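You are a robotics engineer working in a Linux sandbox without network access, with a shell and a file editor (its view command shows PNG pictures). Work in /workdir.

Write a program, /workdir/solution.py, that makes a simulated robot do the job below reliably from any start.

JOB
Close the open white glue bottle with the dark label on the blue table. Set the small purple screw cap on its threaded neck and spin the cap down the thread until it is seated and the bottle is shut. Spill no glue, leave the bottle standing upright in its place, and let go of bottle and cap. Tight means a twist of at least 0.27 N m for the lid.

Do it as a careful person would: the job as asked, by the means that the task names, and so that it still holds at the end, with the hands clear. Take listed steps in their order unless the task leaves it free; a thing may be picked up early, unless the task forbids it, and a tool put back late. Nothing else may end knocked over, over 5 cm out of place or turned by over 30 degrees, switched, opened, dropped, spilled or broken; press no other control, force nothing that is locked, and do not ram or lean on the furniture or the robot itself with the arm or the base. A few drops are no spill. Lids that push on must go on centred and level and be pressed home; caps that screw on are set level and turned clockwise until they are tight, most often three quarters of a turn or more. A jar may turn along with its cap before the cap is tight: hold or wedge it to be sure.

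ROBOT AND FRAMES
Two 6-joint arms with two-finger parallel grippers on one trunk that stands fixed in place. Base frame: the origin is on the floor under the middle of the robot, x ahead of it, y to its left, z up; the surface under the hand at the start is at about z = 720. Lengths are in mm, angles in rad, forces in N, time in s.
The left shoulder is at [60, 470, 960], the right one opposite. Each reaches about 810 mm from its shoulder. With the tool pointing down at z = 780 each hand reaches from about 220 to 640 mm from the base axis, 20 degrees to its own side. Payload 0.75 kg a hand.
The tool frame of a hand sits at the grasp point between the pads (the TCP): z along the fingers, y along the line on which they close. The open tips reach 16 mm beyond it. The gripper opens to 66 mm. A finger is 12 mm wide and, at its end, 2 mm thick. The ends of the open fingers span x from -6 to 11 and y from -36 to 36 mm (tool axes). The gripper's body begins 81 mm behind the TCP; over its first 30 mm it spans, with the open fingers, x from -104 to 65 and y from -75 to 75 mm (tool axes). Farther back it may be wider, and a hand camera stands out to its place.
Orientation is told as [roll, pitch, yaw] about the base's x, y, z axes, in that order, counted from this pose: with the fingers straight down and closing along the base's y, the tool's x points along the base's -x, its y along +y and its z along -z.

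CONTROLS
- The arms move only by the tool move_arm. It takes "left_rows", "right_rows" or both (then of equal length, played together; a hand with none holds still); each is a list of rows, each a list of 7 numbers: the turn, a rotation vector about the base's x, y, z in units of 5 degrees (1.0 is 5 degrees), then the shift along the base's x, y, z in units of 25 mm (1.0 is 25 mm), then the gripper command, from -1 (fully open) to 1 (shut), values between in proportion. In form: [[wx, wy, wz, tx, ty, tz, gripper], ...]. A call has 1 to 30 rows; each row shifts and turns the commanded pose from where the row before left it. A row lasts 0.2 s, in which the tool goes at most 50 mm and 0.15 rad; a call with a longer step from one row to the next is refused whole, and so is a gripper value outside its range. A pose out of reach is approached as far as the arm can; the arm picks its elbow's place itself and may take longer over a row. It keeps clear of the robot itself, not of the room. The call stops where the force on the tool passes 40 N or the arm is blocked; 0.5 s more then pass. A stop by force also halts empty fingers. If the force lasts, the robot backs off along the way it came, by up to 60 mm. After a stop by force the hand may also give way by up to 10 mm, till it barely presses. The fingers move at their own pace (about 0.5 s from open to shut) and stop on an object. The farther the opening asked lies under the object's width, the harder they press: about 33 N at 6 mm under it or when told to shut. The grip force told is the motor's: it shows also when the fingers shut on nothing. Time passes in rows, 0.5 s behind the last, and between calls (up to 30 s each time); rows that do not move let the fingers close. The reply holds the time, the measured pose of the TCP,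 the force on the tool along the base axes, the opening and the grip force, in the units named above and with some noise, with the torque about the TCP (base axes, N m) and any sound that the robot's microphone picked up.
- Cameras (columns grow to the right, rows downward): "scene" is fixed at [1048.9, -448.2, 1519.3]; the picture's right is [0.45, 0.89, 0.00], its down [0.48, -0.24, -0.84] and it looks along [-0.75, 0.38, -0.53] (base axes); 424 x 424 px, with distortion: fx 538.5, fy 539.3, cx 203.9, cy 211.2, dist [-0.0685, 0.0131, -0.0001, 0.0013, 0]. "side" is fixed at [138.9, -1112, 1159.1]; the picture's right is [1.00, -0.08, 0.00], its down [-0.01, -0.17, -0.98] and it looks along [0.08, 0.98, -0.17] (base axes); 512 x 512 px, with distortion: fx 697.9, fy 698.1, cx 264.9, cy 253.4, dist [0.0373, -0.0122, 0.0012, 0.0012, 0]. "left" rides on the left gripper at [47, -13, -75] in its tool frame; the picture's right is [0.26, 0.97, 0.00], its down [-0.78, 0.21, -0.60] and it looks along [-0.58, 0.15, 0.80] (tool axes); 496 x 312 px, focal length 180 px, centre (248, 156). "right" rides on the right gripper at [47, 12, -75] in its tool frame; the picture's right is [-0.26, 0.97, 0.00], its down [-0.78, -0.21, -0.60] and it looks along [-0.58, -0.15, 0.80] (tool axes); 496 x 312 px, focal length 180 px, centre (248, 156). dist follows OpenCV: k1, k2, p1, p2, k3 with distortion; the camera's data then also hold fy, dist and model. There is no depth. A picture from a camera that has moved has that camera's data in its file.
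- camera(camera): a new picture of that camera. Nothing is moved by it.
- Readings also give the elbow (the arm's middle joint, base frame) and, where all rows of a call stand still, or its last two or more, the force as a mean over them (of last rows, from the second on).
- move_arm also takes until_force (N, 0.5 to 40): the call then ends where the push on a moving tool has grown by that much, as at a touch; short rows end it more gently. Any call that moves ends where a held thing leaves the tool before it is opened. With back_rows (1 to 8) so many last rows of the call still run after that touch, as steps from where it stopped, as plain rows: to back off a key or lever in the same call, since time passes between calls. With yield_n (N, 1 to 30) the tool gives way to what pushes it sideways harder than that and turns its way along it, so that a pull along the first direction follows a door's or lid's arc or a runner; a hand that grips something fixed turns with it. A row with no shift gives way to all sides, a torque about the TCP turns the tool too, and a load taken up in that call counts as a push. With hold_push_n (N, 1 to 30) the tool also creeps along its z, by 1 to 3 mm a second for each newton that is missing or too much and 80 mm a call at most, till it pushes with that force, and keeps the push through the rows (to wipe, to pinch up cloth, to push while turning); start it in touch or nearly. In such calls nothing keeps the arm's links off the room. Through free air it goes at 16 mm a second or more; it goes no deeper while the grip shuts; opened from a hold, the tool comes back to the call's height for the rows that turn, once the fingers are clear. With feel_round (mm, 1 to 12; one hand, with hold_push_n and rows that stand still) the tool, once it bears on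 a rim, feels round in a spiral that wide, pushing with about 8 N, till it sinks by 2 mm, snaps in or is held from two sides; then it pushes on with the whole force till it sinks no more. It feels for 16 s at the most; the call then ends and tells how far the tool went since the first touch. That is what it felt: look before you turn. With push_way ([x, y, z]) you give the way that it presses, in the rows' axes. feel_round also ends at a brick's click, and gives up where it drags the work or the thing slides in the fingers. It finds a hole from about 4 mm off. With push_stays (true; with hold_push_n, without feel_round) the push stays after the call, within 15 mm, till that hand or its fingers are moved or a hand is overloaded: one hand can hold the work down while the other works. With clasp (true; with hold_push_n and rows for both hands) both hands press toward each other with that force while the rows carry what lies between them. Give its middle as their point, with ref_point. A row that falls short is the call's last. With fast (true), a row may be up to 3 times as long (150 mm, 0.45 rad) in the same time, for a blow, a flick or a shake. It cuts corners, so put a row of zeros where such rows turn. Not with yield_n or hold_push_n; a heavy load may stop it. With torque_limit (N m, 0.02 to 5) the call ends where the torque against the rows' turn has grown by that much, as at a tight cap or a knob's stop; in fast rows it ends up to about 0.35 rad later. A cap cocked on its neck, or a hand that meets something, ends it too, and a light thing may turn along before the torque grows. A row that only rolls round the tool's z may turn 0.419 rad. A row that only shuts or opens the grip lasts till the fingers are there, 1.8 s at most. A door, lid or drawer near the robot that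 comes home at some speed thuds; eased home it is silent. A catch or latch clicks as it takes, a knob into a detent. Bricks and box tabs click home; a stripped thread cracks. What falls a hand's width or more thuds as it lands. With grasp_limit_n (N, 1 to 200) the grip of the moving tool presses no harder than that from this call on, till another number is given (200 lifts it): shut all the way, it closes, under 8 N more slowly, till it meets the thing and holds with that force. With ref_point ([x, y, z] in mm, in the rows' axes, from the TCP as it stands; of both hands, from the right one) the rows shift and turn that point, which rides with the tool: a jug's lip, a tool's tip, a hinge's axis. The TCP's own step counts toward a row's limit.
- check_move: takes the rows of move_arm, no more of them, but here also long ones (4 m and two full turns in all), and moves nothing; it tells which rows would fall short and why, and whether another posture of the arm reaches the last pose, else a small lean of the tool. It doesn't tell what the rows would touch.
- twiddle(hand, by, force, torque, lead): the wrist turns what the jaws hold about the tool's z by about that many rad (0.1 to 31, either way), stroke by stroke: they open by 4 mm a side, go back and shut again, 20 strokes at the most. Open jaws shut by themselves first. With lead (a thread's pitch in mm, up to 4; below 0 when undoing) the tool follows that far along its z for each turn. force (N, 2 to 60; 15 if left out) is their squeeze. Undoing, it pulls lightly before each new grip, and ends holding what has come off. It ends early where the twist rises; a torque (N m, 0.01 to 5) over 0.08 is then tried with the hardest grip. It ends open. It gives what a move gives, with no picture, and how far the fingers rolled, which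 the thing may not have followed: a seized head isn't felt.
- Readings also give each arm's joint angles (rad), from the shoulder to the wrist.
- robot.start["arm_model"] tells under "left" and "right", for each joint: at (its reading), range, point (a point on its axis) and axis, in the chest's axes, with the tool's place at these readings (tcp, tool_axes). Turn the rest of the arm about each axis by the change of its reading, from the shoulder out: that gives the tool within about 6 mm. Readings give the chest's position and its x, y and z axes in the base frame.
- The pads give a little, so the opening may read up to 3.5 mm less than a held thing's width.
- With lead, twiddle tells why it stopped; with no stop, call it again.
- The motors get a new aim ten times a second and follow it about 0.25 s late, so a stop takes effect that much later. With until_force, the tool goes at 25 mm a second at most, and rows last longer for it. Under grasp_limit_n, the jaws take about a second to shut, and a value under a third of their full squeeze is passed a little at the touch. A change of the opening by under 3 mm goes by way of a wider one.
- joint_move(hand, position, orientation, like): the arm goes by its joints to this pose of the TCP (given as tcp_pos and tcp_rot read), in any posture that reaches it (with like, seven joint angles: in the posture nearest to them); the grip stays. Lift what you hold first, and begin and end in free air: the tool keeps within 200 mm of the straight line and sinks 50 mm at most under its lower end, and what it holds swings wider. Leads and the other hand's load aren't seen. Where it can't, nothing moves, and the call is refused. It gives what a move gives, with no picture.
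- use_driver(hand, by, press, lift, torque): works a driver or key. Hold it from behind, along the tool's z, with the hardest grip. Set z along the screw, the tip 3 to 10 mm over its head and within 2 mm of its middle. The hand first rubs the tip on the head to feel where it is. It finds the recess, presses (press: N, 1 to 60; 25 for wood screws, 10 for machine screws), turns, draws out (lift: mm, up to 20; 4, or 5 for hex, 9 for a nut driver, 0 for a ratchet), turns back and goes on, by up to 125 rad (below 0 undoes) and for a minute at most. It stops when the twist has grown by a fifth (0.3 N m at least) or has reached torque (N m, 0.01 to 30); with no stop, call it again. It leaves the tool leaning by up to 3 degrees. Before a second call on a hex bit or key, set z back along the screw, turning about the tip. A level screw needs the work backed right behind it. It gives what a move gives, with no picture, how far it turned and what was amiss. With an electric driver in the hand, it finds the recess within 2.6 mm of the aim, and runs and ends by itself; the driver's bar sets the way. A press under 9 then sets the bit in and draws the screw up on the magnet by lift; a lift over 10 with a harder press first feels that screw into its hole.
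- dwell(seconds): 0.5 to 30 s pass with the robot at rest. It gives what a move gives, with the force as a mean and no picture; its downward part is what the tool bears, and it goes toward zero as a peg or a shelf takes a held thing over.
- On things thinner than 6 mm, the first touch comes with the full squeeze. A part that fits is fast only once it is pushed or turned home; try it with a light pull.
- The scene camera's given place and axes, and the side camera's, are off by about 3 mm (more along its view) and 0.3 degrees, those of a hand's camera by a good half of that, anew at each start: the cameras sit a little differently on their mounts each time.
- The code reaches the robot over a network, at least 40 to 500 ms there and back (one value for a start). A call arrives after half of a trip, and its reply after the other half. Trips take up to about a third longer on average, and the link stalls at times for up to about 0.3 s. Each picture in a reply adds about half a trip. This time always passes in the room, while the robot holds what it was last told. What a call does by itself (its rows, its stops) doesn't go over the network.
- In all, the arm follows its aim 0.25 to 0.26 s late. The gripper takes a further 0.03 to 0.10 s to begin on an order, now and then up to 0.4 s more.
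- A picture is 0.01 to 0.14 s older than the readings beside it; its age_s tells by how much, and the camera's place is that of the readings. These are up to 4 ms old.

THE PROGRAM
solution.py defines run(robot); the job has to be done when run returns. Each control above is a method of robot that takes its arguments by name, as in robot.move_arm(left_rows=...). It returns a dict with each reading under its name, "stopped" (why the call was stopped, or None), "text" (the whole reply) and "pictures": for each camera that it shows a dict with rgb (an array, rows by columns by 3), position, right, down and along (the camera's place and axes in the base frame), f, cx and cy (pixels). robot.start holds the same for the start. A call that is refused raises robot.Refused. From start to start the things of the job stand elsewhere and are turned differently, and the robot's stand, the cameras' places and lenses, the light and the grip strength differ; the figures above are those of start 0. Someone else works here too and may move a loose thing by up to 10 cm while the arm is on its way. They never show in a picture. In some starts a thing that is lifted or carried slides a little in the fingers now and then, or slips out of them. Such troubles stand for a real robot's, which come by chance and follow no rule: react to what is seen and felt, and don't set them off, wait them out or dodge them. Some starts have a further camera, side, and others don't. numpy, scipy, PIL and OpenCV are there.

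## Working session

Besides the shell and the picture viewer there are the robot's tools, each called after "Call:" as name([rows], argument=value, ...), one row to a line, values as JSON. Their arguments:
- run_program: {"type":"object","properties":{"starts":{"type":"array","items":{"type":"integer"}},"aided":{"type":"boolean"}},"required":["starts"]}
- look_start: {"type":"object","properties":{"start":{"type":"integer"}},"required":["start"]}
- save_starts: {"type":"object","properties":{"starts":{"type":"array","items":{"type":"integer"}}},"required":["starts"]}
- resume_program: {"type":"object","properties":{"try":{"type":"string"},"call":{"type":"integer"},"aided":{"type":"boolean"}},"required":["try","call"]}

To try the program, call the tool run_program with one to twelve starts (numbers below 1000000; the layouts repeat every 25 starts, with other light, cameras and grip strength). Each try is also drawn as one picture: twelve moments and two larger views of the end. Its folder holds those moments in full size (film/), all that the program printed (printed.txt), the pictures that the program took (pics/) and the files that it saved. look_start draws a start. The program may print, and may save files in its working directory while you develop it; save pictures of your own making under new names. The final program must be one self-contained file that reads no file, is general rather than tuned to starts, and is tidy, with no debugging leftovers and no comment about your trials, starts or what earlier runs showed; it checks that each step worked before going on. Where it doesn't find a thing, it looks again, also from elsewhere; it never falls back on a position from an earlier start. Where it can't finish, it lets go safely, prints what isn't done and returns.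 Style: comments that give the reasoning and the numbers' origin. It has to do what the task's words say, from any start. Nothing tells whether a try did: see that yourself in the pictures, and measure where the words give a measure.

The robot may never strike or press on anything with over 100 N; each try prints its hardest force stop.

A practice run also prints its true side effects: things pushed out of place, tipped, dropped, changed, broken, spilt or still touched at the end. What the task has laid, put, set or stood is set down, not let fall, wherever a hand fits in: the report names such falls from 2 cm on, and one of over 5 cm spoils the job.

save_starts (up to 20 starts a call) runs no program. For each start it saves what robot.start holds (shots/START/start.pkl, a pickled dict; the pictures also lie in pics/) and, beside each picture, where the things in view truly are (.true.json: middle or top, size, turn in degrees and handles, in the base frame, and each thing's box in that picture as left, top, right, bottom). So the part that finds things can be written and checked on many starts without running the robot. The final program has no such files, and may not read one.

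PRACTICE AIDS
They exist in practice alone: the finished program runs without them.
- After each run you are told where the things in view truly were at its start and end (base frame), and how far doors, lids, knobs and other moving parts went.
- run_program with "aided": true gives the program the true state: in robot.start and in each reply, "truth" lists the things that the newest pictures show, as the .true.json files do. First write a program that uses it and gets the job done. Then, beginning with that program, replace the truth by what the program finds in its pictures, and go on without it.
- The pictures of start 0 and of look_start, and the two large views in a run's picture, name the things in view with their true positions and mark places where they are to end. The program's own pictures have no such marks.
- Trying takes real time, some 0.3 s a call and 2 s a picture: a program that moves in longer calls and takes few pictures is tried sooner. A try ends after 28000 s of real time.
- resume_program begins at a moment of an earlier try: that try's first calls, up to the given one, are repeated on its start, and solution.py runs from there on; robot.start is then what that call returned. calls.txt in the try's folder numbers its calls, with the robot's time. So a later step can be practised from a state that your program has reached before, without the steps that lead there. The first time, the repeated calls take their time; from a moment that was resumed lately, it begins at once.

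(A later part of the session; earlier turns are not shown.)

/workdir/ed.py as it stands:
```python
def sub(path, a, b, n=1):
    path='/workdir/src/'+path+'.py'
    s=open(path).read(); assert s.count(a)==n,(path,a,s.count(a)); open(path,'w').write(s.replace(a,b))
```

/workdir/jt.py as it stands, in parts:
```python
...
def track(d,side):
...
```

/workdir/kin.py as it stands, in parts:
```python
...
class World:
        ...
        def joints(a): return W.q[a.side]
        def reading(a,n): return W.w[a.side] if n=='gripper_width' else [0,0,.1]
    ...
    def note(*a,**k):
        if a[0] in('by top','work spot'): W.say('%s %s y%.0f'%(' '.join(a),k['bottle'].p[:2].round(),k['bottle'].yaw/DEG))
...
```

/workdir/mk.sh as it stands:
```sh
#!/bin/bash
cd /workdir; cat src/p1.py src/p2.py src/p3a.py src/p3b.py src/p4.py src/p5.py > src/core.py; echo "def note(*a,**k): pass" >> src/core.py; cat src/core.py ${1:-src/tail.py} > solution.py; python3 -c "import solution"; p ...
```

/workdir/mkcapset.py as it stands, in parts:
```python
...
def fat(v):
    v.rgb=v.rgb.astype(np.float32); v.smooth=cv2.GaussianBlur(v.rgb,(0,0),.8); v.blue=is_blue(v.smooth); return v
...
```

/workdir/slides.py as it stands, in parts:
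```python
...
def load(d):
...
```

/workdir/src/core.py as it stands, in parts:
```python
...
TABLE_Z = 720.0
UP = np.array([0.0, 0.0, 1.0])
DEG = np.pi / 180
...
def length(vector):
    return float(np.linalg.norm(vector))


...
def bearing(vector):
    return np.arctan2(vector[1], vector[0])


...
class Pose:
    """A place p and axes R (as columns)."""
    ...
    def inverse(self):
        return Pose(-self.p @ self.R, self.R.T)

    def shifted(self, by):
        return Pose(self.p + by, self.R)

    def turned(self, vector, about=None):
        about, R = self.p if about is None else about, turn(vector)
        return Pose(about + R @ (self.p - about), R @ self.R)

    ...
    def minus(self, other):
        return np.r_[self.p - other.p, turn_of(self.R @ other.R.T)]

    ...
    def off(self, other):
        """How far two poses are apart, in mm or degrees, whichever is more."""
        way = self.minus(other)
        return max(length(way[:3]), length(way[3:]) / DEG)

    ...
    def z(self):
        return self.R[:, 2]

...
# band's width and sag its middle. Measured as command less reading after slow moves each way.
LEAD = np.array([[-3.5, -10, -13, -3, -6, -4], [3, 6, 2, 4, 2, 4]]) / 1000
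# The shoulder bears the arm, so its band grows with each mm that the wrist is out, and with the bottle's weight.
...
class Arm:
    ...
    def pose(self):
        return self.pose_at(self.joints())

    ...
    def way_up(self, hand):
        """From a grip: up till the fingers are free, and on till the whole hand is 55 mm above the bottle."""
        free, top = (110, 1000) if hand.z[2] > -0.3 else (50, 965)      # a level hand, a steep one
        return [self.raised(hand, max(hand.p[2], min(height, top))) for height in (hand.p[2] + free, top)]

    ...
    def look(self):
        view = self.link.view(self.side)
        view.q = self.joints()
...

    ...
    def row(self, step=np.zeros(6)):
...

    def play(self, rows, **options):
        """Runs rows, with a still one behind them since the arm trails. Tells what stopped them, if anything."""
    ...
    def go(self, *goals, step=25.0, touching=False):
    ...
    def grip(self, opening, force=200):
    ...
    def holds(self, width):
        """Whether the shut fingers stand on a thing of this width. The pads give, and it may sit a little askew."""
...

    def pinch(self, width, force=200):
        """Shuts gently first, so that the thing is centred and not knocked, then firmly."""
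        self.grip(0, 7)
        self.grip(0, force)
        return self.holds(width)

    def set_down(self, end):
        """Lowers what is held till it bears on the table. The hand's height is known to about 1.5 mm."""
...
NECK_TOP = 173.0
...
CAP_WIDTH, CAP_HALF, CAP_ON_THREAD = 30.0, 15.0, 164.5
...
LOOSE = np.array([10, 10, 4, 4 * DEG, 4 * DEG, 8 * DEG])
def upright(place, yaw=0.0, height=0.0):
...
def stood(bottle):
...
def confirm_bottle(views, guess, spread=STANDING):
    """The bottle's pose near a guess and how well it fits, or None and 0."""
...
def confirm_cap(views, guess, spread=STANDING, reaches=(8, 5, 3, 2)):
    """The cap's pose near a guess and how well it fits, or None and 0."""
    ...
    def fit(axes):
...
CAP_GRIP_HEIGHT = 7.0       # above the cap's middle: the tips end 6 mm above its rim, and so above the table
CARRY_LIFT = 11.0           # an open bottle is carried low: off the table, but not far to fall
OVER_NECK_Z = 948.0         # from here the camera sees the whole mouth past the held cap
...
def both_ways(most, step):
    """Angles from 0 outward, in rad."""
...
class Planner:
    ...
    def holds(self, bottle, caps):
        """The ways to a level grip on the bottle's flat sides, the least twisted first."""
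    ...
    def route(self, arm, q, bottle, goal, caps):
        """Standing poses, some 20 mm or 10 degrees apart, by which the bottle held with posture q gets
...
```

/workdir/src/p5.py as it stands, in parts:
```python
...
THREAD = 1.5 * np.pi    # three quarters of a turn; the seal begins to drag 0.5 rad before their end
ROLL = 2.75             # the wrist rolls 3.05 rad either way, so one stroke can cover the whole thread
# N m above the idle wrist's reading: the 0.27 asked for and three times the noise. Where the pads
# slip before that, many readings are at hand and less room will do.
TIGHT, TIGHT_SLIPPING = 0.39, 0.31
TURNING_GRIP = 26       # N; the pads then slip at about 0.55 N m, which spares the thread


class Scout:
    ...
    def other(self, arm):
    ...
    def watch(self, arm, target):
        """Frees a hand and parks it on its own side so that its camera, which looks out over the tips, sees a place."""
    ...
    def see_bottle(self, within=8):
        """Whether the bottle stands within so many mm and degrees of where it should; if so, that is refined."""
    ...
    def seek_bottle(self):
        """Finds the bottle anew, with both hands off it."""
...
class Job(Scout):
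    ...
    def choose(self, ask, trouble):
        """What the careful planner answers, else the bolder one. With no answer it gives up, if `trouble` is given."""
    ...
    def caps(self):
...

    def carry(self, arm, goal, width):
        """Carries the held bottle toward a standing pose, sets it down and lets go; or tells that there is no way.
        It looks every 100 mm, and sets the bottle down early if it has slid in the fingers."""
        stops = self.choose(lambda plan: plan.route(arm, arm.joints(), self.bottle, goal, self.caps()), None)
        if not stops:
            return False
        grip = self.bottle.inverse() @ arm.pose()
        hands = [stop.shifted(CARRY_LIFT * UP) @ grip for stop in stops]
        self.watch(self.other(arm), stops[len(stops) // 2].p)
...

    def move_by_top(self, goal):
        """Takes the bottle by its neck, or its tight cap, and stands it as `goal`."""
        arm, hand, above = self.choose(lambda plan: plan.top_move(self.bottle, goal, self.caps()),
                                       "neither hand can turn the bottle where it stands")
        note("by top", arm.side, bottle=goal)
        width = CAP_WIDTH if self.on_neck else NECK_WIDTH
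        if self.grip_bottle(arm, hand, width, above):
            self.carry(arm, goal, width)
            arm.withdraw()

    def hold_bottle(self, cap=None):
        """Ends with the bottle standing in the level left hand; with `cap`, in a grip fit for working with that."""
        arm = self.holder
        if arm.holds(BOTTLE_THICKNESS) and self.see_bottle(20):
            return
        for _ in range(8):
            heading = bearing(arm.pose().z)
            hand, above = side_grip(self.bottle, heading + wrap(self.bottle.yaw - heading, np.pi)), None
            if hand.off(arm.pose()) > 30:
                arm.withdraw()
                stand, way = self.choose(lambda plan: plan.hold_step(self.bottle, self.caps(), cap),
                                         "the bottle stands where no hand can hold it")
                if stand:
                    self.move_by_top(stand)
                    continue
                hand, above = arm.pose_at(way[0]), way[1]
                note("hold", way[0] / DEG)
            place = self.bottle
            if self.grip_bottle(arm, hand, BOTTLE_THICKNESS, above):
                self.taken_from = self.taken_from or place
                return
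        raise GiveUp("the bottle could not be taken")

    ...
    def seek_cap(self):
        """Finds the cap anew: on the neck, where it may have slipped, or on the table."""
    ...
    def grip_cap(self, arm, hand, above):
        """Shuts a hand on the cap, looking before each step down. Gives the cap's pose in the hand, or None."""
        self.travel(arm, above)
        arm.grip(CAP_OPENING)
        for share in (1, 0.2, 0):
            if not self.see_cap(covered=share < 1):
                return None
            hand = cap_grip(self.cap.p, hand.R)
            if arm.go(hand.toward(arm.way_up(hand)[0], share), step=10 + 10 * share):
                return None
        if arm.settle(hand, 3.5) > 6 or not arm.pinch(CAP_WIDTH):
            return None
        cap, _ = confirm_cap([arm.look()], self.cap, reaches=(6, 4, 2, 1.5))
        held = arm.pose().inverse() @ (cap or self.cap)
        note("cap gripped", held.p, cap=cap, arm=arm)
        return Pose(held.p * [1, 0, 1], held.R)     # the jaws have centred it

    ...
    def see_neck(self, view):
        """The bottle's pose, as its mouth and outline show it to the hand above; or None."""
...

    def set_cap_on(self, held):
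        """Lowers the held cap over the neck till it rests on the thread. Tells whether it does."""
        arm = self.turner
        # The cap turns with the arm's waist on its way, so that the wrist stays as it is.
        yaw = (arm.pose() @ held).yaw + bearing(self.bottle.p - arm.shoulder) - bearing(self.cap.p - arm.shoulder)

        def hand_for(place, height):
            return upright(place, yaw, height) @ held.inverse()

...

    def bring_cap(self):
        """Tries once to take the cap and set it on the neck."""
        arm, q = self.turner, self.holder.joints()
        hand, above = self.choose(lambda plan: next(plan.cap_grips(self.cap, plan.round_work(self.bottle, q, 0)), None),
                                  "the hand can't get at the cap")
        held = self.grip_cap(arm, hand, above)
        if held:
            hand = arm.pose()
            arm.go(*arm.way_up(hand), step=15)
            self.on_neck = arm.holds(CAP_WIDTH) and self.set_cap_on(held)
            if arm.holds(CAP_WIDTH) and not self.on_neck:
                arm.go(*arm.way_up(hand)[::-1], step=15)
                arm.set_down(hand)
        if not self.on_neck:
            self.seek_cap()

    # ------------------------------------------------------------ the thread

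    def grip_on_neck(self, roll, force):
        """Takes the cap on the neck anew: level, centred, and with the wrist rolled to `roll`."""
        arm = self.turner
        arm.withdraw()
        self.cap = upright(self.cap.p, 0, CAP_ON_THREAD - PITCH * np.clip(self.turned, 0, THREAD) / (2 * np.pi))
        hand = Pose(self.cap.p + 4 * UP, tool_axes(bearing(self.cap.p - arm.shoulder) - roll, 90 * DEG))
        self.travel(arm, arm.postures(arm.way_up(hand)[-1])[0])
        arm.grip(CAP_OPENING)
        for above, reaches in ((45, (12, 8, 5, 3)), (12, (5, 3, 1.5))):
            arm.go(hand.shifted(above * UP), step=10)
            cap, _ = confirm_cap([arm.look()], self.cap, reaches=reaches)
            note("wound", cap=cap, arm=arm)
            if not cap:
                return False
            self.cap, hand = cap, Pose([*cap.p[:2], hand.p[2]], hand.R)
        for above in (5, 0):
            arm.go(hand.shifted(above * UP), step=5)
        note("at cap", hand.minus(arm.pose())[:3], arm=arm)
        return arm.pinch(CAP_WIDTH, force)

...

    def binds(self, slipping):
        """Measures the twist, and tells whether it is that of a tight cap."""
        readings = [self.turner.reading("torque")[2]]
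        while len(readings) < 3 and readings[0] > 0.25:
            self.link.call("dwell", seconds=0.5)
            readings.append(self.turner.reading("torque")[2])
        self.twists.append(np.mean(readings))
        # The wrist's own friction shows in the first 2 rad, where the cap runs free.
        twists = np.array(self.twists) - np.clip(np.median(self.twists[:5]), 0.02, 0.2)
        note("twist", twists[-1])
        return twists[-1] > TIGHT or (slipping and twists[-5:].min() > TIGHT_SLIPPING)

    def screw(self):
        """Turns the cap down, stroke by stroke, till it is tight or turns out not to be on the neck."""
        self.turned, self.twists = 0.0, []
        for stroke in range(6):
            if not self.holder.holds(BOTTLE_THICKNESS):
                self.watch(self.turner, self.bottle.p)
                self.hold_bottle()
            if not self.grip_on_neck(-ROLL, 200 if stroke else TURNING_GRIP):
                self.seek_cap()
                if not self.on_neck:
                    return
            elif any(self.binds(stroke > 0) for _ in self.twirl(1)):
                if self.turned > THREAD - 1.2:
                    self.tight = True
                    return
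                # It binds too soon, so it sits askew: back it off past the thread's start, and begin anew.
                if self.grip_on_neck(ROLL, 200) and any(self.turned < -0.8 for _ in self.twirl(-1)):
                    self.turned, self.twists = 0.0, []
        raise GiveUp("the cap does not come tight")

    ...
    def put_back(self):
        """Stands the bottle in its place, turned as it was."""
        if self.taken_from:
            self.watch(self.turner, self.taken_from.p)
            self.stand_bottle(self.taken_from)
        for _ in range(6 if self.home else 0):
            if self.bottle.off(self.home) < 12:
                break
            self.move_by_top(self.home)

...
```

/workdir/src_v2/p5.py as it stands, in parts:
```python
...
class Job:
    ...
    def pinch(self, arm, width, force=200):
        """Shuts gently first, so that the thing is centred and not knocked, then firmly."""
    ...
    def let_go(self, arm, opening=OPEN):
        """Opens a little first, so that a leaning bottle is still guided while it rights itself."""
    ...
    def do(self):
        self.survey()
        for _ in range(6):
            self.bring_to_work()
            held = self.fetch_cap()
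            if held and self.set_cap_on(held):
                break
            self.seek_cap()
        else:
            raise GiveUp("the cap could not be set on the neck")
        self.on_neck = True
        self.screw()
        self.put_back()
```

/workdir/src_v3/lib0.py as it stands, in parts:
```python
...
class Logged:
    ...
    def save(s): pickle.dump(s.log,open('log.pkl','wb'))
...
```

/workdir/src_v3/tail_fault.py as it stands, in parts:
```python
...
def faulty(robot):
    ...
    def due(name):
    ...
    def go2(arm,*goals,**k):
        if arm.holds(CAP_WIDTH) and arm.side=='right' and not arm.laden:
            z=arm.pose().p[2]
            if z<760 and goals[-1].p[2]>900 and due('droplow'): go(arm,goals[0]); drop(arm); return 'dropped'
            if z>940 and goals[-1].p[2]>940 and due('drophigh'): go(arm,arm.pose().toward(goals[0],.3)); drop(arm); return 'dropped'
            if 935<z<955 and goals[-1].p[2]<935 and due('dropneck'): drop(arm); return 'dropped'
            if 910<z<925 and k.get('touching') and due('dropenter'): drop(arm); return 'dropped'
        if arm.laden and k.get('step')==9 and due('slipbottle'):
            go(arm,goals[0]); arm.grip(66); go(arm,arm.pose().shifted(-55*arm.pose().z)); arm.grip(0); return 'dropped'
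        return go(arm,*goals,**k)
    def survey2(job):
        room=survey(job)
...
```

```bash
cd /workdir; cat > an20.py <<'E'
from jt import *
R=[]
for d in sorted(glob.glob('runs/014*')+glob.glob('runs/02[23]*')):
    out,arm=track(d,'right')
    for pp,p,o in zip(out,out[1:],out[2:]):
        if all(x['n']=='move_arm' and x['rows']>1 and not x['r']['stopped'] for x in(p,o)) and o['P'].z[2]<-.85 and (o['w']>45 or o['P'].p[2]>914):
            R.append(np.r_[o['q']-p['q'],p['q']-pp['q'],o['aim']-o['q'],p['aim']-p['q'],(o['t']-p['t'])/1000]*1000)
R=np.array(R); np.save('R.npy',R)
for j in range(6):
  for s in(-1,1):
    for lo,hi in((2,25),(25,1000)):
      for l2,h2 in((2,25),(25,1000)):
        m=(s*R[:,j]>lo)&(s*R[:,j]<hi)&(s*R[:,6+j]>l2)&(s*R[:,6+j]<h2)
        if m.sum()>8: D=R[m,12+j]-R[m,18+j]; print(j,s,'now',lo,'prev',l2,m.sum(),'lead %.1f sd %.1f   change %.1f sd %.1f'%(R[m,12+j].mean(),R[m,12+j].std(),D.mean(),D.std()))
E
python3 an20.py; python3 jt.py 023_start26 right 95 135
```

```text
0 1 now 2 prev 2 9 lead 1.7 sd 1.0   change -0.3 sd 1.8
1 -1 now 2 prev 25 15 lead -46.3 sd 3.5   change -3.5 sd 12.2
1 -1 now 25 prev 25 44 lead -43.1 sd 9.4   change 4.5 sd 9.5
1 1 now 2 prev 2 83 lead -4.8 sd 6.5   change -1.0 sd 4.9
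1 1 now 2 prev 25 23 lead -5.2 sd 2.5   change 0.8 sd 3.0
1 1 now 25 prev 2 33 lead -6.7 sd 3.6   change 0.3 sd 4.8
1 1 now 25 prev 25 43 lead -6.3 sd 4.4   change -0.6 sd 4.8
2 -1 now 25 prev 2 13 lead -14.0 sd 9.5   change -5.9 sd 12.1
2 -1 now 25 prev 25 11 lead -9.7 sd 8.8   change -0.7 sd 5.1
2 1 now 2 prev 2 52 lead 0.2 sd 5.2   change -1.2 sd 5.0
2 1 now 2 prev 25 79 lead -1.6 sd 6.8   change -2.9 sd 5.4
2 1 now 25 prev 25 51 lead 0.3 sd 5.1   change -0.3 sd 6.8
3 -1 now 2 prev 2 20 lead 0.1 sd 4.6   change 0.5 sd 4.8
3 1 now 2 prev 2 12 lead 3.1 sd 2.5   change -0.4 sd 3.2
4 -1 now 2 prev 2 47 lead -2.7 sd 4.8   change 1.0 sd 4.7
4 -1 now 2 prev 25 93 lead -2.9 sd 4.6   change 1.1 sd 5.1
4 -1 now 25 prev 25 101 lead -3.6 sd 4.7   change 1.3 sd 6.7
4 1 now 25 prev 2 10 lead 1.5 sd 4.9   change 1.6 sd 7.2
4 1 now 25 prev 25 25 lead 4.4 sd 4.8   change 2.3 sd 6.4
5 -1 now 2 prev 2 37 lead -0.9 sd 3.9   change 0.9 sd 8.0
5 1 now 2 prev 2 23 lead -0.4 sd 2.7   change -3.7 sd 2.8
# 97 m10  92.0 dq     0.0    0.0    0.0    0.0  lead    3.2  -4.2  -3.8   0.6  tau   0.08  2.62  2.00  0.38 z 792.2 
#102 m 5  94.5 dq     1.0   78.5   -2.9  -72.9  lead    2.3  -7.7 -11.0  -4.0  tau   0.08 -1.38 -5.02 -3.73 z 751.2 
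#107 m 2  96.5 dq     0.5   13.8    8.0  -26.6  lead    0.8  -5.0  -3.1   1.9  tau  -0.08  2.42  1.67  0.20 z 741.8 
#108 m 2  99.1 dq     0.4    5.3    0.2    5.8  lead    0.4 -10.3  -3.3  -3.9  tau  -0.04 -1.44 -5.55 -3.71 z 738.9 7
#109 m 2 100.2 dq    -0.7    0.2   -0.0   -4.2  lead    1.1 -10.5  -3.3   0.3  tau   0.28  3.15  2.13  0.26 z 738.8 200
#111 m17 104.4 dq     0.7 -258.5 -312.7  566.4  lead    0.4 -50.0  -1.6  -3.7  tau  -0.16 -3.46 -2.24 -0.13 z 967.9 
#112 m10 107.1 dq   300.0  -89.2  231.9 -140.7  lead    3.0  -4.3  -1.8  -2.8  tau   0.38  2.46  1.74  0.06 z 944.9 
#114 m 4 108.7 dq    -3.2  -22.6  100.5  -80.2  lead   -1.8 -52.5  11.4  -8.4  tau  -0.17  0.76  5.57  4.07 z 926.6 
#115 m 3 110.0 dq     0.2   -2.6   22.1  -20.5  lead    4.5 -49.3   3.3  -2.2  tau   0.12  0.75  5.81  4.22 z 921.4 
#116 m 3 111.2 dq     3.0    7.5    7.1   -6.6  lead    1.9  -6.7   4.4  -6.9  tau  -0.08  2.47  1.72  0.03 z 915.6 
#117 m 5 112.9 dq    -3.1    9.5   20.7  -30.0  lead   -1.5  -8.0   4.9  -7.5  tau  -0.21  2.92  2.14  0.16 z 904.8 
#118 m 5 114.5 dq     0.4   15.0   29.2  -48.3  lead   -1.3  -6.0   3.5  -3.9  tau  -0.62  3.85  2.83  0.26 z 888.9 
#119 m 2 115.5 dq     0.0    0.0    0.0    0.0  lead   -1.3  -6.0   3.3  -3.9  tau  -0.43  4.06  3.05  0.40 z 888.9 
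#120 m 2 116.6 dq     0.1    0.7    2.4   -1.3  lead   -1.4  -6.7   0.9  -2.7  tau  -0.21  2.70  1.75  0.01 z 887.9 200
#121 m 2 118.0 dq     0.2    1.3    4.4   -3.7  lead   -1.6  -8.0  -3.4   1.0  tau  -0.41  2.52  2.24  0.44 z 886.0 200
#122 m 8 120.3 dq    -0.7  -68.4 -159.9  224.3  lead   -1.0 -42.3 -15.7   3.9  tau   0.14 -3.25 -0.59  1.40 z 967.1 
#123 j 0 123.1 dq     1.2   27.7  -17.2    8.1  lead    0.4  -6.3 -10.8  -0.0  tau   0.35 -1.77 -5.45 -3.78 z 958.4 
#124 m 2 124.2 dq     0.2    0.4   -1.4   -0.9  lead    0.3  -6.7  -9.4   0.9  tau   0.24 -1.68 -5.28 -3.57 z 958.6 200
#125 m 4 125.6 dq    -0.1   10.9   64.8  -88.1  lead    0.7  -7.9   8.4 -12.1  tau  -0.13  2.36  1.91  0.23 z 933.8 
#127 m 5 127.4 dq     1.9   15.8   86.0 -107.2  lead    3.1  -2.0  -2.9  -1.2  tau   0.27  2.62  1.92  0.12 z 900.7 
#129 m 3 128.9 dq     0.1   13.2    4.8  -15.4  lead    2.8  -4.2   1.5  -4.6  tau   0.23  2.61  2.06  0.23 z 892.7 
#130 m 2 129.9 dq    -0.0    2.2   13.3  -15.5  lead    2.5  -1.3  -4.1  -2.6  tau  -0.14  2.38  1.84  0.15 z 887.8 
#131 m 2 132.6 dq     1.0    1.7    6.2   -6.1  lead    1.5  -3.0 -10.2   3.6  tau   0.03  2.77  2.27  0.33 z 885.2 7
#132 m 2 133.6 dq     0.0    0.1    0.2   -0.3  lead    1.5  -3.2 -10.4   3.8  tau   0.14  3.05  2.67  0.53 z 885.1 26
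#133 m 2 134.7 dq    -0.1   -3.1    5.7  -10.0  lead    1.6   4.4  -0.9  -3.9  tau   0.36  5.64  4.26  0.70 z 885.0 
#134 m 4 136.1 dq     1.8   -0.1    0.8   -0.8  lead   -0.5   5.1  -2.0  -2.9  tau   0.12  3.43  0.40 -1.35 z 884.8 
#135 m 4 137.5 dq     0.0    1.7   -1.6   -0.4  lead   -1.0   3.8  -0.2  -2.9  tau  -0.15  1.93 -2.58 -2.83 z 884.4 
```

```bash
cd /workdir; export OMP_NUM_THREADS=1 OPENBLAS_NUM_THREADS=1; (python3 mkcapset.py 022 023_start1 023_start21 & python3 mkcapset.py 023_start2[5-9] 023_start3; wait); cat > an21.py <<'E'
from mkcapset import *
for f in sorted(glob.glob('sets/02[23]*'))[int(sys.argv[1])::2]:
    S=pickle.load(open(f,'rb')); L=pickle.load(open('runs/%s/log.pkl'%f[5:-4],'rb')); grip=None
    legs={int(l.split()[0][1:]) for l in open('runs/%s/out.txt'%f[5:-4]) if ' leg ' in l}
    for k,(V,T,P) in enumerate(S[1:]):
        i=V[-1].i; r=L[i][2]; t=T['glue bottle']
        a=[j for j,s in enumerate(('left','right')) if r[s+'_finger_force']>10 and length(P[j].p[:2]-t['centre'][:2])<45 and r[s+'_gripper_width']>15]
        if not a: continue
        hand=P[a[0]]
        if i not in legs:
            if S[k+2][0][-1].i in legs:
                b,_=confirm_bottle([fat(v) for v in V],upright(t['centre'],t['yaw']*DEG)); grip=b.inverse()@hand; off=b@[0,0,86.5]-t['centre']
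            continue
        V=[fat(v) for v in V]; e=hand@grip.inverse(); t0=time.time()
        F=[confirm_bottle(V,g,LOOSE) for g in [e]+[stood(e).turned(l*hand.R[:,1],hand.p) for l in both_ways(20,10)]]
        j=int(np.argmax([x[1] for x in F]))
        d=lambda x:'%s t%.0f s%.2f off%.0f'%((x[0]@[0,0,86.5]-t['centre']-off).round(),x[0].tilt/DEG,x[1],x[0].off(e)) if x[0] else 'None'
        print(f[5:-4],i,'top' if hand.z[2]<-.3 else 'side','true z%d t%d'%(t['centre'][2],t['tilt']),'|',d(F[0]),'|',j,d(F[j]) if F[j][0] and (not F[0][0] or F[j][0].off(F[0][0])>2) else '',flush=True)
E
(python3 an21.py 0 > a0.txt & python3 an21.py 1 > a1.txt; wait); cat a0.txt a1.txt
```

```text
Traceback (most recent call last):
  File "/workdir/an21.py", line 7, in <module>
    a=[j for j,s in enumerate(('left','right')) if r[s+'_finger_force']>10 and length(P[j].p[:2]-t['centre'][:2])<45 and r[s+'_gripper_width']>15]
                                                   ~^^^^^^^^^^^^^^^^^^^
KeyError: 'left_finger_force'
Traceback (most recent call last):
  File "/workdir/an21.py", line 7, in <module>
    a=[j for j,s in enumerate(('left','right')) if r[s+'_finger_force']>10 and length(P[j].p[:2]-t['centre'][:2])<45 and r[s+'_gripper_width']>15]
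                                                   ~^^^^^^^^^^^^^^^^^^^
KeyError: 'left_finger_force'
```

```bash
cd /workdir; export OMP_NUM_THREADS=1 OPENBLAS_NUM_THREADS=1; sed -i "s/r=L\[i\]\[2\]; t=/r=next(x[2] for x in L[i::-1] if 't' in x[2]); t=/; s/if S\[k+2\]\[0\]/if k+2<len(S) and S[k+2][0]/" an21.py; (python3 an21.py 0 > a0.txt & python3 an21.py 1 > a1.txt; wait); cat a0.txt a1.txt
```

```text
022_start19 222 side true z813 t3 | [ 1. -0.  1.] t3 s1.29 off7 | 2 [-0.  0.  0.] t5 s1.31 off8
022_start19 227 side true z812 t3 | [1. 1. 1.] t3 s1.39 off3 | 3 [1. 1. 1.] t2 s1.42 off3
022_start19 232 side true z814 t3 | [ 1. -3.  1.] t2 s1.04 off4 | 2 [ 2.  2. -0.] t6 s1.05 off7
022_start19 237 side true z814 t3 | [ 1. -3.  1.] t1 s0.99 off5 | 1 
022_start19 371 side true z807 t2 | [0. 1. 2.] t2 s1.40 off13 | 2 
022_start19 398 side true z807 t3 | [0. 0. 3.] t4 s1.12 off13 | 1 [-0.  1.  1.] t4 s1.15 off14
022_start19 426 side true z807 t3 | [ 1. -1.  3.] t3 s1.12 off11 | 1 [-0.  0.  2.] t3 s1.13 off11
022_start19 453 side true z815 t1 | [ 2. -1.  2.] t1 s0.93 off6 | 0 
022_start21 101 top true z819 t0 | [-1.  0.  0.] t2 s2.24 off4 | 3 
022_start21 145 side true z809 t22 | [-0. 13.  5.] t5 s0.65 off19 | 5 [1. 0. 2.] t23 s1.12 off36
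022_start21 189 side true z815 t2 | [2. 1. 2.] t1 s1.05 off2 | 0 
022_start21 194 side true z818 t1 | [1. 1. 1.] t0 s0.99 off2 | 3 [ 1. -2.  1.] t2 s1.02 off3
022_start21 300 side true z817 t0 | [1. 0. 1.] t1 s0.99 off3 | 1 
022_start21 305 side true z817 t2 | [ 1. -1.  1.] t2 s0.99 off3 | 0 
022_start21 349 top true z816 t0 | [-1.  0.  0.] t1 s1.96 off1 | 0 
022_start23 57 top true z816 t0 | [-0. -0. -0.] t0 s2.85 off2 | 2 
022_start23 242 top true z822 t1 | [1. 0. 0.] t1 s2.31 off2 | 1 
023_start110 57 side true z818 t1 | [0. 1. 0.] t1 s2.01 off4 | 5 
023_start110 62 side true z817 t1 | [0. 0. 0.] t1 s1.58 off4 | 3 
023_start110 67 side true z817 t1 | [-0.  0.  0.] t1 s1.08 off5 | 1 
023_start110 184 side true z807 t1 | [0. 1. 0.] t1 s1.60 off14 | 0 
023_start110 213 side true z812 t1 | [0. 1. 0.] t1 s1.59 off1 | 3 
023_start110 218 side true z816 t1 | [ 0.  0. -0.] t0 s1.33 off1 | 2 [-0. -1. -1.] t2 s1.38 off5
023_start25 57 top true z814 t1 | [ 0. -1.  0.] t1 s2.83 off1 | 0 
023_start25 62 top true z820 t1 | [ 0. -1.  0.] t1 s2.72 off2 | 2 
023_start25 208 top true z819 t1 | [1. 1. 0.] t0 s2.51 off1 | 3 
023_start25 213 top true z819 t0 | [0. 1. 0.] t0 s2.50 off1 | 3 
023_start27 57 top true z816 t0 | [ 0. -0.  1.] t1 s1.81 off1 | 3 
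023_start27 62 top true z820 t1 | [ 1. -0.  0.] t1 s1.96 off1 | 2 
023_start27 106 side true z817 t0 | [ 1. -1.  2.] t1 s0.89 off2 | 2 [ 1.  6. -1.] t6 s0.91 off6
023_start27 111 side true z816 t0 | [1. 0. 1.] t0 s1.13 off1 | 0 
023_start27 210 side true z818 t0 | [ 1.  2. -1.] t1 s0.79 off2 | 0 
023_start27 215 side true z818 t0 | [ 0. -1.  1.] t1 s0.85 off3 | 1 [-1.  1. -1.] t1 s0.87 off7
023_start27 259 top true z819 t1 | [1. 1. 1.] t1 s1.53 off1 | 2 
023_start27 264 top true z817 t1 | [0. 1. 1.] t1 s1.47 off1 | 3 
023_start29 58 top true z811 t1 | [ 0. -1.  0.] t1 s2.67 off1 | 3 
023_start29 63 top true z819 t0 | [ 0. -1.  0.] t1 s2.64 off1 | 3 
023_start29 107 side true z818 t1 | [ 1. -0. -1.] t1 s1.74 off2 | 4 
023_start29 112 side true z813 t1 | [ 1. -1. -1.] t2 s1.72 off3 | 2 
023_start29 117 side true z814 t1 | [ 2. -1.  0.] t1 s1.35 off4 | 2 
023_start29 220 side true z819 t0 | [-1. -1.  1.] t1 s1.47 off4 | 0 
023_start29 225 side true z814 t4 | [-2. -0.  0.] t4 s1.48 off6 | 4 
023_start29 252 side true z816 t1 | [-1.  1. -0.] t1 s1.31 off2 | 3 
023_start29 296 top true z819 t0 | [0. 1. 0.] t1 s2.19 off2 | 2 
023_start29 301 top true z820 t1 | [ 1.  0. -0.] t1 s2.15 off1 | 1 
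023_start31 57 top true z818 t0 | [ 0.  1. -0.] t0 s1.94 off0 | 3 
023_start31 102 side true z815 t1 | [ 0. -1.  1.] t2 s0.79 off3 | 1 [ 1. -0. -1.] t1 s0.83 off1
023_start31 107 side true z813 t2 | [ 1. -1.  1.] t1 s0.82 off2 | 0 
023_start31 206 side true z819 t0 | [-1.  1. -0.] t2 s0.81 off1 | 3 [ 0. -7. -1.] t6 s0.88 off7
023_start31 211 side true z818 t0 | [-3. -0. -1.] t1 s0.83 off2 | 1 
023_start31 258 top true z806 t0 | [0. 0. 1.] t0 s1.81 off15 | 0 
023_start33 56 top true z817 t0 | [ 0. -1.  1.] t0 s2.56 off0 | 2 
023_start33 61 top true z818 t0 | [-0. -1.  0.] t0 s2.55 off1 | 0 
023_start33 105 side true z817 t1 | [-1. -1.  0.] t1 s1.51 off2 | 0 
023_start33 110 side true z816 t1 | [ 0. -1.  1.] t1 s1.13 off2 | 1 
023_start33 115 side true z818 t1 | [ 0. -0.  0.] t1 s0.99 off3 | 3 [ 0. -3. -1.] t4 s1.02 off6
023_start33 242 side true z815 t1 | [-1. -1.  1.] t1 s1.36 off3 | 3 [-0. -2.  0.] t3 s1.39 off3
023_start33 247 side true z815 t1 | [-0. -1.  1.] t1 s1.29 off3 | 3 [ 1. -2. -0.] t4 s1.29 off4
023_start33 291 top true z819 t0 | [-1.  1. -0.] t0 s2.22 off1 | 0 
023_start33 296 top true z818 t0 | [-0.  1. -0.] t0 s1.95 off1 | 0 
022_start20 57 side true z807 t1 | [-0.  2.  2.] t2 s1.23 off13 | 0 
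022_start20 146 side true z819 t2 | [-0. -1. -1.] t3 s1.01 off3 | 2 
022_start20 151 side true z818 t2 | [-0. -1. -0.] t2 s1.00 off5 | 1 [ 2. -1. -2.] t2 s1.04 off5
022_start20 156 side true z818 t2 | [-0. -1. -0.] t2 s1.17 off7 | 2 [ 2. -2. -3.] t3 s1.20 off7
022_start20 277 top true z809 t18 | [ 2. -1.  8.] t11 s1.61 off38 | 3 [ 0. -0.  1.] t18 s2.42 off50
022_start20 321 top true z809 t15 | [2. 1. 1.] t15 s2.32 off43 | 3 [1. 1. 0.] t16 s2.38 off45
022_start20 365 top true z817 t0 | [-0. -1.  0.] t1 s1.83 off2 | 0 
022_start20 409 top true z819 t1 | [-0. -0. -0.] t1 s1.90 off1 | 0 
022_start20 453 top true z816 t0 | [-1.  1.  0.] t0 s2.14 off1 | 1 
022_start20 497 top true z818 t1 | [1. 0. 1.] t2 s2.05 off4 | 1 
022_start20 541 top true z820 t0 | [-1. -0. -1.] t1 s2.07 off1 | 0 
022_start20 585 top true z819 t1 | [ 1. -1.  1.] t2 s2.04 off4 | 1 
022_start20 629 side true z809 t10 | [-3.  2.  3.] t8 s1.06 off20 | 3 [-0.  0. -0.] t10 s1.14 off24
022_start20 657 side true z813 t3 | [-0.  1.  0.] t2 s1.09 off4 | 0 
022_start22 68 side true z807 t0 | [ 0. -0.  4.] t1 s0.98 off8 | 1 [ 0.  1. -1.] t0 s1.05 off12
022_start22 134 side true z817 t1 | [-0. -1.  1.] t4 s0.67 off6 | 3 [  2.  -0. -10.] t9 s0.71 off17
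022_start22 236 side true z821 t0 | [-5.  4. -1.] t1 s1.47 off26 | 1 [-5.  4. -3.] t1 s1.48 off26
022_start22 241 side true z816 t0 | [-5.  3. -1.] t0 s1.49 off26 | 0 
022_start24 68 side true z807 t1 | [-1.  1.  1.] t1 s1.50 off12 | 3 [-0.  1.  1.] t2 s1.50 off13
022_start24 204 side true z812 t4 | [0. 1. 0.] t3 s0.82 off5 | 2 
022_start24 209 side true z813 t4 | [ 0. -0.  1.] t4 s1.29 off5 | 4 [-0.  0.  1.] t6 s1.31 off8
023_start211 56 top true z817 t0 | [-0. -0. -0.] t0 s2.13 off1 | 3 
023_start211 100 side true z819 t1 | [ 1. -0.  1.] t1 s1.73 off2 | 0 
023_start211 105 side true z817 t1 | [ 1. -0.  1.] t1 s1.34 off2 | 2 
023_start211 110 side true z814 t1 | [ 1. -1.  2.] t1 s1.19 off2 | 3 
023_start211 298 side true z813 t3 | [ 2. -1.  0.] t3 s1.50 off4 | 0 
023_start211 303 side true z815 t3 | [ 1. -0.  0.] t3 s1.32 off4 | 0 
023_start211 351 top true z816 t0 | [-0.  0.  1.] t1 s1.63 off1 | 2 
023_start26 57 side true z815 t1 | [-0.  1.  1.] t1 s1.94 off1 | 0 
023_start26 62 side true z816 t0 | [-0.  1.  1.] t1 s1.43 off1 | 5 
023_start26 67 side true z816 t0 | [-0.  0.  1.] t1 s1.34 off2 | 3 
023_start26 167 side true z815 t0 | [0. 0. 1.] t1 s1.57 off2 | 2 
023_start26 172 side true z816 t0 | [ 1. -1.  0.] t0 s1.32 off2 | 2 
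023_start26 177 side true z816 t0 | [-0. -0.  1.] t1 s1.17 off2 | 1 
023_start28 57 top true z817 t0 | [ 0. -1.  0.] t0 s2.93 off1 | 0 
023_start28 62 top true z817 t0 | [-0. -0.  1.] t1 s2.97 off1 | 0 
023_start28 107 side true z814 t1 | [0. 0. 1.] t1 s1.12 off1 | 1 [-0.  2. -1.] t1 s1.13 off2
023_start28 112 side true z813 t2 | [-1.  1. -0.] t2 s1.23 off3 | 1 
023_start28 212 side true z817 t4 | [ 1. -4. -1.] t1 s0.99 off3 | 0 
023_start28 217 side true z818 t4 | [ 2. -4. -0.] t2 s1.24 off3 | 1 [ 2. -3. -3.] t2 s1.26 off4
023_start28 262 top true z818 t0 | [ 0. -1.  1.] t0 s2.45 off1 | 0 
023_start28 267 top true z819 t0 | [-0. -1.  1.] t0 s2.42 off1 | 2 
023_start30 57 top true z814 t1 | [-0. -1.  1.] t0 s2.30 off1 | 3 
023_start30 62 top true z822 t0 | [-0. -1.  1.] t0 s2.23 off1 | 0 
023_start30 211 top true z821 t1 | [-0.  0. -0.] t1 s2.02 off1 | 1 
023_start30 216 top true z820 t1 | [-1.  0. -0.] t0 s1.94 off1 | 1 
023_start32 57 side true z816 t1 | [1. 1. 0.] t1 s1.53 off1 | 0 
023_start32 62 side true z810 t1 | [0. 1. 2.] t1 s1.27 off4 | 2 
023_start32 162 side true z818 t1 | [-1.  1. -0.] t1 s1.30 off2 | 2 
023_start32 167 side true z818 t0 | [ 0.  0. -0.] t1 s1.35 off4 | 3 
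```

```bash
cd /workdir; python3 - <<'E'
from ed import sub
s=open('src/p5.py').read()
a=s.index('    def carry(self'); b=s.index('    def move_by_top')
s=s[:a]+'''    def stand_slid(self, arm, expected, width):
        """Stands a bottle that has slid in the fingers where it is. If its foot caught on the table it
        leans, and must not be let go so: it pivots between slack fingers while the hand goes over that foot."""
        for _ in range(4):
            views, hand = self.views(), arm.pose()
            guesses = [stood(expected).turned(lean * hand.R[:, 1], hand.p) for lean in both_ways(20, 10)]
            fits = [confirm_bottle(views, guess, LOOSE) for guess in [expected] + guesses]
            # Of fits that are about as good, the more upright one is the likelier.
            seen = max(fits, key=lambda fit: fit[1] - 0.6 * fit[0].tilt if fit[0] else -1)[0] or expected
            note("slid", bottle=seen, arm=arm)
            self.bottle = expected = stood(seen)
            end = Pose(self.bottle @ (seen.inverse() @ hand.p), hand.R)
            if not arm.holds(width):
                return
            if seen.tilt < SAFE_LEAN:
                return arm.set_down(end)
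            arm.laden = False
            arm.grip(0, 6)
            arm.go(end, step=4, touching=True)

    def carry(self, arm, goal, width):
        """Carries the held bottle toward a standing pose, sets it down and lets go; or tells that there is no way.
        It looks after the lift and then every 80 mm, and ends early if the bottle has slid."""
        stops = self.choose(lambda plan: plan.route(arm, arm.joints(), self.bottle, goal, self.caps()), None)
        if not stops:
            return False
        grip = self.bottle.inverse() @ arm.pose()
        hands = [stop.shifted(CARRY_LIFT * UP) @ grip for stop in stops]

        def carried(poses, step):
            stopped = arm.go(*poses, step=step)
            expected = arm.pose() @ grip.inverse()
            seen, _ = confirm_bottle(self.views(), expected, LOOSE)
            note("leg", seen and seen.off(expected), bottle=seen, arm=arm)
            return not stopped and arm.holds(width) and seen and seen.off(expected) < 7

        self.watch(self.other(arm), stops[len(stops) // 2].p)
        arm.laden = True
        # The load may keep the first lift short.
        lifted = carried(hands[:1], 4) and (arm.pose().p[2] > hands[0].p[2] - 4 or carried(hands[:1], 4))
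        if lifted and all(carried(hands[first:first + 4], 9) for first in range(1, len(hands), 4)):
            arm.set_down(goal @ grip)
            self.bottle = goal
        else:
            self.stand_slid(arm, arm.pose() @ grip.inverse(), width)
        note("set down", arm=arm, bottle=self.bottle)
        arm.let_go()
        note("let go", arm=arm)
        if not self.see_bottle(20):
            self.seek_bottle()
        return True

'''+s[b:]
a=s.index('    def set_cap_on(self'); b=s.index('    def bring_cap')
s=s[:a]+'''    def aim_cap(self, held):
        """Brings the held cap over the bottle. Gives its pose in the hand and the neck's top, both from
        one picture so that the camera's errors cancel; or None."""
        arm = self.turner
        # The cap turns with the arm's waist on its way, so that the wrist stays as it is.
        yaw = (arm.pose() @ held).yaw + bearing(self.bottle.p - arm.shoulder) - bearing(self.cap.p - arm.shoulder)
        over = upright(self.bottle.p, yaw, OVER_NECK_Z - CAP_GRIP_HEIGHT - TABLE_Z) @ held.inverse()
        for aside in (8, 20, 0):        # mm that the cap is held away from the camera, to uncover the mouth
            arm.go(over.shifted(-aside * over.R[:, 0]), step=18)
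            if not arm.holds(CAP_WIDTH):
                break
            view = arm.look()
            cap, _ = confirm_cap([view], arm.pose() @ held, np.repeat([3, 0.1 * DEG], 3))
            note("in hand", cap and (arm.pose().inverse() @ cap).minus(held), cap=cap)
            bottle = self.see_neck(view)
            if cap and bottle:
                return arm.pose().inverse() @ cap, bottle @ (NECK_TOP * UP)
        return None

    def set_cap_on(self, held, top):
        """Lowers the held cap over the neck till it rests on the thread. Tells whether it does."""
        arm, yaw = self.turner, (self.turner.pose() @ held).yaw
        on_rim, on_thread = CAP_HALF, CAP_ON_THREAD - NECK_TOP      # the cap's middle, above the neck's top

        def lower(place, height, step, touching=False):
            """Gives where the cap has got to: how far beside the neck's top, and how high above it."""
            if arm.holds(CAP_WIDTH):
                arm.go(upright(place, yaw, NECK_TOP + height) @ held.inverse(), step=step, touching=touching)
            return where()

        def where():
            way = (arm.pose() @ held).p - top
            return way[:2], way[2]

        # The cap has 1.2 mm of play and a descent scatters by half of that, so one that ends wide is done again.
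        aim = top[:2]
        for allowed in np.linspace(0.6, 1.2, 7):
            for above in (12, 7, 3):
                miss, _ = lower(aim, on_rim + above, 6)
            note("above", miss, arm=arm)
            if length(miss) < allowed:
                break
            aim = aim - 0.4 * miss
        miss, height = lower(aim, on_rim - 8, 3, touching=True)
        note("enter", miss, height, arm=arm)
        if height > on_rim - 4 and arm.holds(CAP_WIDTH):
            arm.play([arm.row()] * 4, hold_push_n=4, feel_round=6)
            miss, height = where()
            note("felt", miss, height, arm=arm)
        if on_thread + 3 < height < on_rim - 4:
            miss, height = lower(top[:2] + miss, on_thread - 1, 4, touching=True)
        note("on", miss, height, arm=arm)
        return height < on_thread + 8 and length(miss) < 10

'''+s[b:]
open('src/p5.py','w').write(s)
sub('p5','''            self.on_neck = arm.holds(CAP_WIDTH) and self.set_cap_on(held)
            if arm.holds(CAP_WIDTH) and not self.on_neck:
                arm.go(*arm.way_up(hand)[::-1], step=15)
                arm.set_down(hand)
        if not self.on_neck:
            self.seek_cap()
''','''            aimed = arm.holds(CAP_WIDTH) and self.aim_cap(held)
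            if aimed and self.set_cap_on(*aimed):
                self.on_neck, self.cap = True, arm.pose() @ held
                return
            if arm.holds(CAP_WIDTH):
                # A miss cocks the cap and the bottle in their grips, so both are stood up and taken anew.
                arm.go(arm.way_up(arm.pose())[-1], step=8)
                arm.go(*arm.way_up(hand)[::-1], step=15)
                arm.set_down(hand)
                self.holder.let_go()
        self.seek_cap()
''')
sub('p5','''# N m above the idle wrist's reading: the 0.27 asked for and three times the noise. Where the pads
# slip before that, many readings are at hand and less room will do.
TIGHT, TIGHT_SLIPPING = 0.39, 0.31
TURNING_GRIP = 26       # N; the pads then slip at about 0.55 N m, which spares the thread
''','''# N m above the idle wrist's reading. TIGHT is the 0.27 asked for and twice the noise. The wrist's friction
# may grow under load, so the cap is turned on to FIRM, unless the pads slip first (at 0.4 to 0.7 N m).
TIGHT, FIRM = 0.33, 0.5
SAFE_LEAN = 7 * DEG     # half of what would topple the bottle over its narrow foot
''')
a='''    def binds(self, slipping):
        """Measures the twist, and tells whether it is that of a tight cap."""
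'''
sub('p5',a,'''    def run_down(self):
        """Whether the cap has been turned far enough to be on its seat."""
        return self.turned > THREAD - 1.2

    def binds(self):
        """Measures the twist, and tells whether the cap should be turned no farther."""
''')
sub('p5','''        return twists[-1] > TIGHT or (slipping and twists[-5:].min() > TIGHT_SLIPPING)
''','''        # Slipping pads catch on the cap's ribs every third step, so within five they have given all that they can.
        return twists[-1] > (FIRM if self.run_down() else TIGHT) or twists[:-5].max(initial=0) > TIGHT
''')
sub('p5','for stroke in range(6):','for _ in range(6):')
sub('p5','self.grip_on_neck(-ROLL, 200 if stroke else TURNING_GRIP)','self.grip_on_neck(-ROLL)')
sub('p5','self.binds(stroke > 0)','self.binds()')
sub('p5','if self.turned > THREAD - 1.2:\n                    self.tight','if self.run_down():\n                    self.tight')
sub('p5','self.grip_on_neck(ROLL, 200)','self.grip_on_neck(ROLL)')
sub('p5','def grip_on_neck(self, roll, force):','def grip_on_neck(self, roll):')
sub('p5','arm.pinch(CAP_WIDTH, force)','arm.pinch(CAP_WIDTH)')
sub('p2','''    def pinch(self, width, force=200):''','''    def pinch(self, width):''')
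sub('p2','''        self.grip(0, force)
        return self.holds''','''        self.grip(0)
        return self.holds''')
sub('p2','[[-3.5, -10, -13, -3, -6, -4], [3, 6, 2, 4, 2, 4]]','[[-3, -10, -13, -2, -4, -3], [2.5, 6, 1, 3, 2, 3]]')
sub('p5','''        for _ in range(8):
            heading = bearing''','''        for _ in range(12):
            heading = bearing''')
sub('p5','range(6 if self.home else 0)','range(10 if self.home else 0)')
s=open('src/tail_fault.py').read()
s=s.replace("        return go(arm,*goals,**k)\n    def survey2","""        if arm.laden and k.get('step')==9 and length(goals[-1].p-arm.pose().p)>35 and due('drag' if arm.pose().z[2]>-.3 else 'dragtop'):
            arm.grip(arm.reading('gripper_width')+5); arm.grip(0); return go(arm,*[g.shifted(-2*UP) for g in goals],**k)
        if arm.holds(CAP_WIDTH) and 910<arm.pose().p[2]<928 and k.get('touching') and due('missneck'):
            d=2.5*arm.pose().R[:,0]; go(arm,arm.pose().shifted(d)); return go(arm,goals[0].shifted(d),**k)
        return go(arm,*goals,**k)
    def survey2""")
open('src/tail_fault.py','w').write(s)
E
./mk.sh src/tail_fault.py; python3 kin.py none 0 6; printf 'drag drag missneck\ndrag dragtop dragtop missneck\ndrag dragtop drag missneck\ndrag dragtop drag missneck\ndrag dragtop drag missneck\ndrag dragtop drag missneck\n' > faults.txt
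```

```text
OK   start0 0 0s  by top right [324. -25.] y88; by top right [324. -25.] y37
OK   start1 1 0s  work spot [340. -60.] y-62
OK   start2 2 0s  by top left [329. 148.] y-70; work spot [320. -40.] y-63; by top left [329. 148.] y6
OK   start3 3 0s  by top left [395. 142.] y136; work spot [280. -20.] y84; by top left [395. 142.] y-178
OK   start4 4 0s  by top left [500. 130.] y172; work spot [320. -40.] y117; by top left [500. 130.] y-145
OK   start5 5 0s  by top left [313.  -1.] y88; by top left [313.  -1.] y22
```

Call:
run_program(starts=[21,211,20,3,14,11], aided=true)

```text
start 21: the program ran to its end; ended at 672 s after 642 calls; force stops 0; side effects: none; picture: runs/024_start21/film.png
truly, at the start (base frame, mm): glue bottle middle [313.0, 126.0, 806.0], turned -64.0 degrees; lid middle [410.0, -70.0, 735.0], turned 180.0 degrees; cleaner spray trigger middle [520.0, -340.0, 900.0], turned to -0.0 degrees (shut 0.0, open 20.0); cleaner spray middle [520.0, -370.0, 832.0], turned -90.0 degrees; ankle boot middle [638.0, 310.0, 772.0], turned -179.0 degrees
truly, at the end (base frame, mm): glue bottle middle [312.0, 125.0, 806.0], turned -65.0 degrees; lid middle [312.0, 125.0, 881.0], turned -31.0 degrees; cleaner spray trigger middle [520.0, -340.0, 900.0], turned to -0.0 degrees (shut 0.0, open 20.0); cleaner spray middle [520.0, -370.0, 832.0], turned -90.0 degrees
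truly, parts that move: cleaner spray trigger turns from 0 (shut) to 20 (open) degrees: -0 at the start, -0 to -0 on the way, -0 at the end

start 211: the program ran to its end; ended at 415 s after 417 calls; force stops 0; side effects: none; picture: runs/024_start211/film.png
truly, at the start (base frame, mm): glue bottle middle [548.0, -25.0, 806.0], turned -8.0 degrees; lid middle [460.0, -70.0, 735.0], turned -180.0 degrees; cleaner spray trigger middle [570.0, -339.0, 900.0], turned to -0.0 degrees (shut 0.0, open 20.0); cleaner spray middle [570.0, -370.0, 832.0], turned -90.0 degrees
truly, at the end (base frame, mm): glue bottle middle [548.0, -25.0, 806.0], turned -9.0 degrees; cleaner spray trigger middle [570.0, -339.0, 900.0], turned to -0.0 degrees (shut 0.0, open 20.0); lid middle [548.0, -25.0, 882.0], turned -17.0 degrees; cleaner spray middle [570.0, -370.0, 832.0], turned -90.0 degrees
truly, parts that move: cleaner spray trigger turns from 0 (shut) to 20 (open) degrees: -0 at the start, -0 to -0 on the way, -0 at the end; red sandal toe strap end turns from 0 (shut) to 70 (open) degrees: 35 at the start, 35 to 35 on the way, 35 at the end

start 20: the program ran to its end; ended at 331 s after 297 calls; force stops 0; side effects: none; picture: runs/024_start20/film.png
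truly, at the start (base frame, mm): glue bottle middle [294.0, 89.0, 806.0], turned -87.0 degrees; lid middle [410.0, -120.0, 735.0], turned 180.0 degrees; cleaner spray trigger middle [520.0, -390.0, 900.0], turned to -0.0 degrees (shut 0.0, open 20.0); cleaner spray middle [520.0, -420.0, 832.0], turned -90.0 degrees
truly, at the end (base frame, mm): glue bottle middle [296.0, 88.0, 806.0], turned -87.0 degrees; lid middle [296.0, 88.0, 881.0], turned -78.0 degrees; cleaner spray trigger middle [520.0, -390.0, 900.0], turned to -0.0 degrees (shut 0.0, open 20.0); cleaner spray middle [520.0, -420.0, 832.0], turned -90.0 degrees
truly, parts that move: cleaner spray trigger turns from 0 (shut) to 20 (open) degrees: -0 at the start, -0 to -0 on the way, -0 at the end

start 3: the program ran to its end; ended at 474 s after 640 calls; force stops 0; side effects: none; picture: runs/024_start3/film.png
truly, at the start (base frame, mm): glue bottle middle [395.0, 142.0, 806.0], turned -178.0 degrees; lid middle [410.0, -70.0, 735.0], turned -180.0 degrees; cleaner spray trigger middle [520.0, -339.0, 900.0], turned to -0.0 degrees (shut 0.0, open 20.0); cleaner spray middle [520.0, -370.0, 832.0], turned -90.0 degrees; ankle boot middle [638.0, 310.0, 772.0], turned -179.0 degrees; ankle boot middle [648.0, 414.0, 772.0], turned 180.0 degrees
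truly, at the end (base frame, mm): glue bottle middle [394.0, 143.0, 806.0], turned 180.0 degrees; lid middle [394.0, 143.0, 881.0], turned 6.0 degrees; cleaner spray trigger middle [520.0, -339.0, 900.0], turned to -0.0 degrees (shut 0.0, open 20.0); cleaner spray middle [520.0, -370.0, 832.0], turned -90.0 degrees
truly, parts that move: cleaner spray trigger turns from 0 (shut) to 20 (open) degrees: -0 at the start, -0 to -0 on the way, -0 at the end

start 14: the program ran to its end; ended at 218 s after 332 calls; force stops 0; side effects: none; picture: runs/024_start14/film.png
truly, at the start (base frame, mm): glue bottle middle [458.0, 179.0, 806.0], turned 39.0 degrees; lid middle [410.0, -70.0, 735.0], turned 180.0 degrees; cleaner spray trigger middle [520.0, -340.0, 900.0], turned to -0.0 degrees (shut 0.0, open 20.0); cleaner spray middle [520.0, -370.0, 832.0], turned -90.0 degrees; ankle boot middle [638.0, 310.0, 772.0], turned -179.0 degrees
truly, at the end (base frame, mm): glue bottle middle [458.0, 180.0, 806.0], turned 39.0 degrees; cleaner spray trigger middle [520.0, -340.0, 900.0], turned to -0.0 degrees (shut 0.0, open 20.0); cleaner spray middle [520.0, -370.0, 832.0], turned -90.0 degrees; lid middle [410.0, -70.0, 735.0], turned 180.0 degrees
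truly, parts that move: cleaner spray trigger turns from 0 (shut) to 20 (open) degrees: -0 at the start, -0 to -0 on the way, -0 at the end

start 11: the program ran to its end; ended at 362 s after 469 calls; force stops 0; side effects: none; picture: runs/024_start11/film.png
truly, at the start (base frame, mm): glue bottle middle [548.0, -25.0, 806.0], turned -8.0 degrees; lid middle [460.0, -70.0, 735.0], turned -180.0 degrees; cleaner spray trigger middle [570.0, -339.0, 900.0], turned to -0.0 degrees (shut 0.0, open 20.0); cleaner spray middle [570.0, -370.0, 832.0], turned -90.0 degrees
truly, at the end (base frame, mm): glue bottle middle [547.0, -25.0, 806.0], turned -7.0 degrees; cleaner spray trigger middle [570.0, -339.0, 900.0], turned to -0.0 degrees (shut 0.0, open 20.0); lid middle [547.0, -25.0, 881.0], turned -35.0 degrees; cleaner spray middle [570.0, -370.0, 832.0], turned -90.0 degrees
truly, parts that move: cleaner spray trigger turns from 0 (shut) to 20 (open) degrees: -0 at the start, -0 to -0 on the way, -0 at the end; red sandal toe strap end turns from 0 (shut) to 70 (open) degrees: 35 at the start, 35 to 35 on the way, 35 at the end
```

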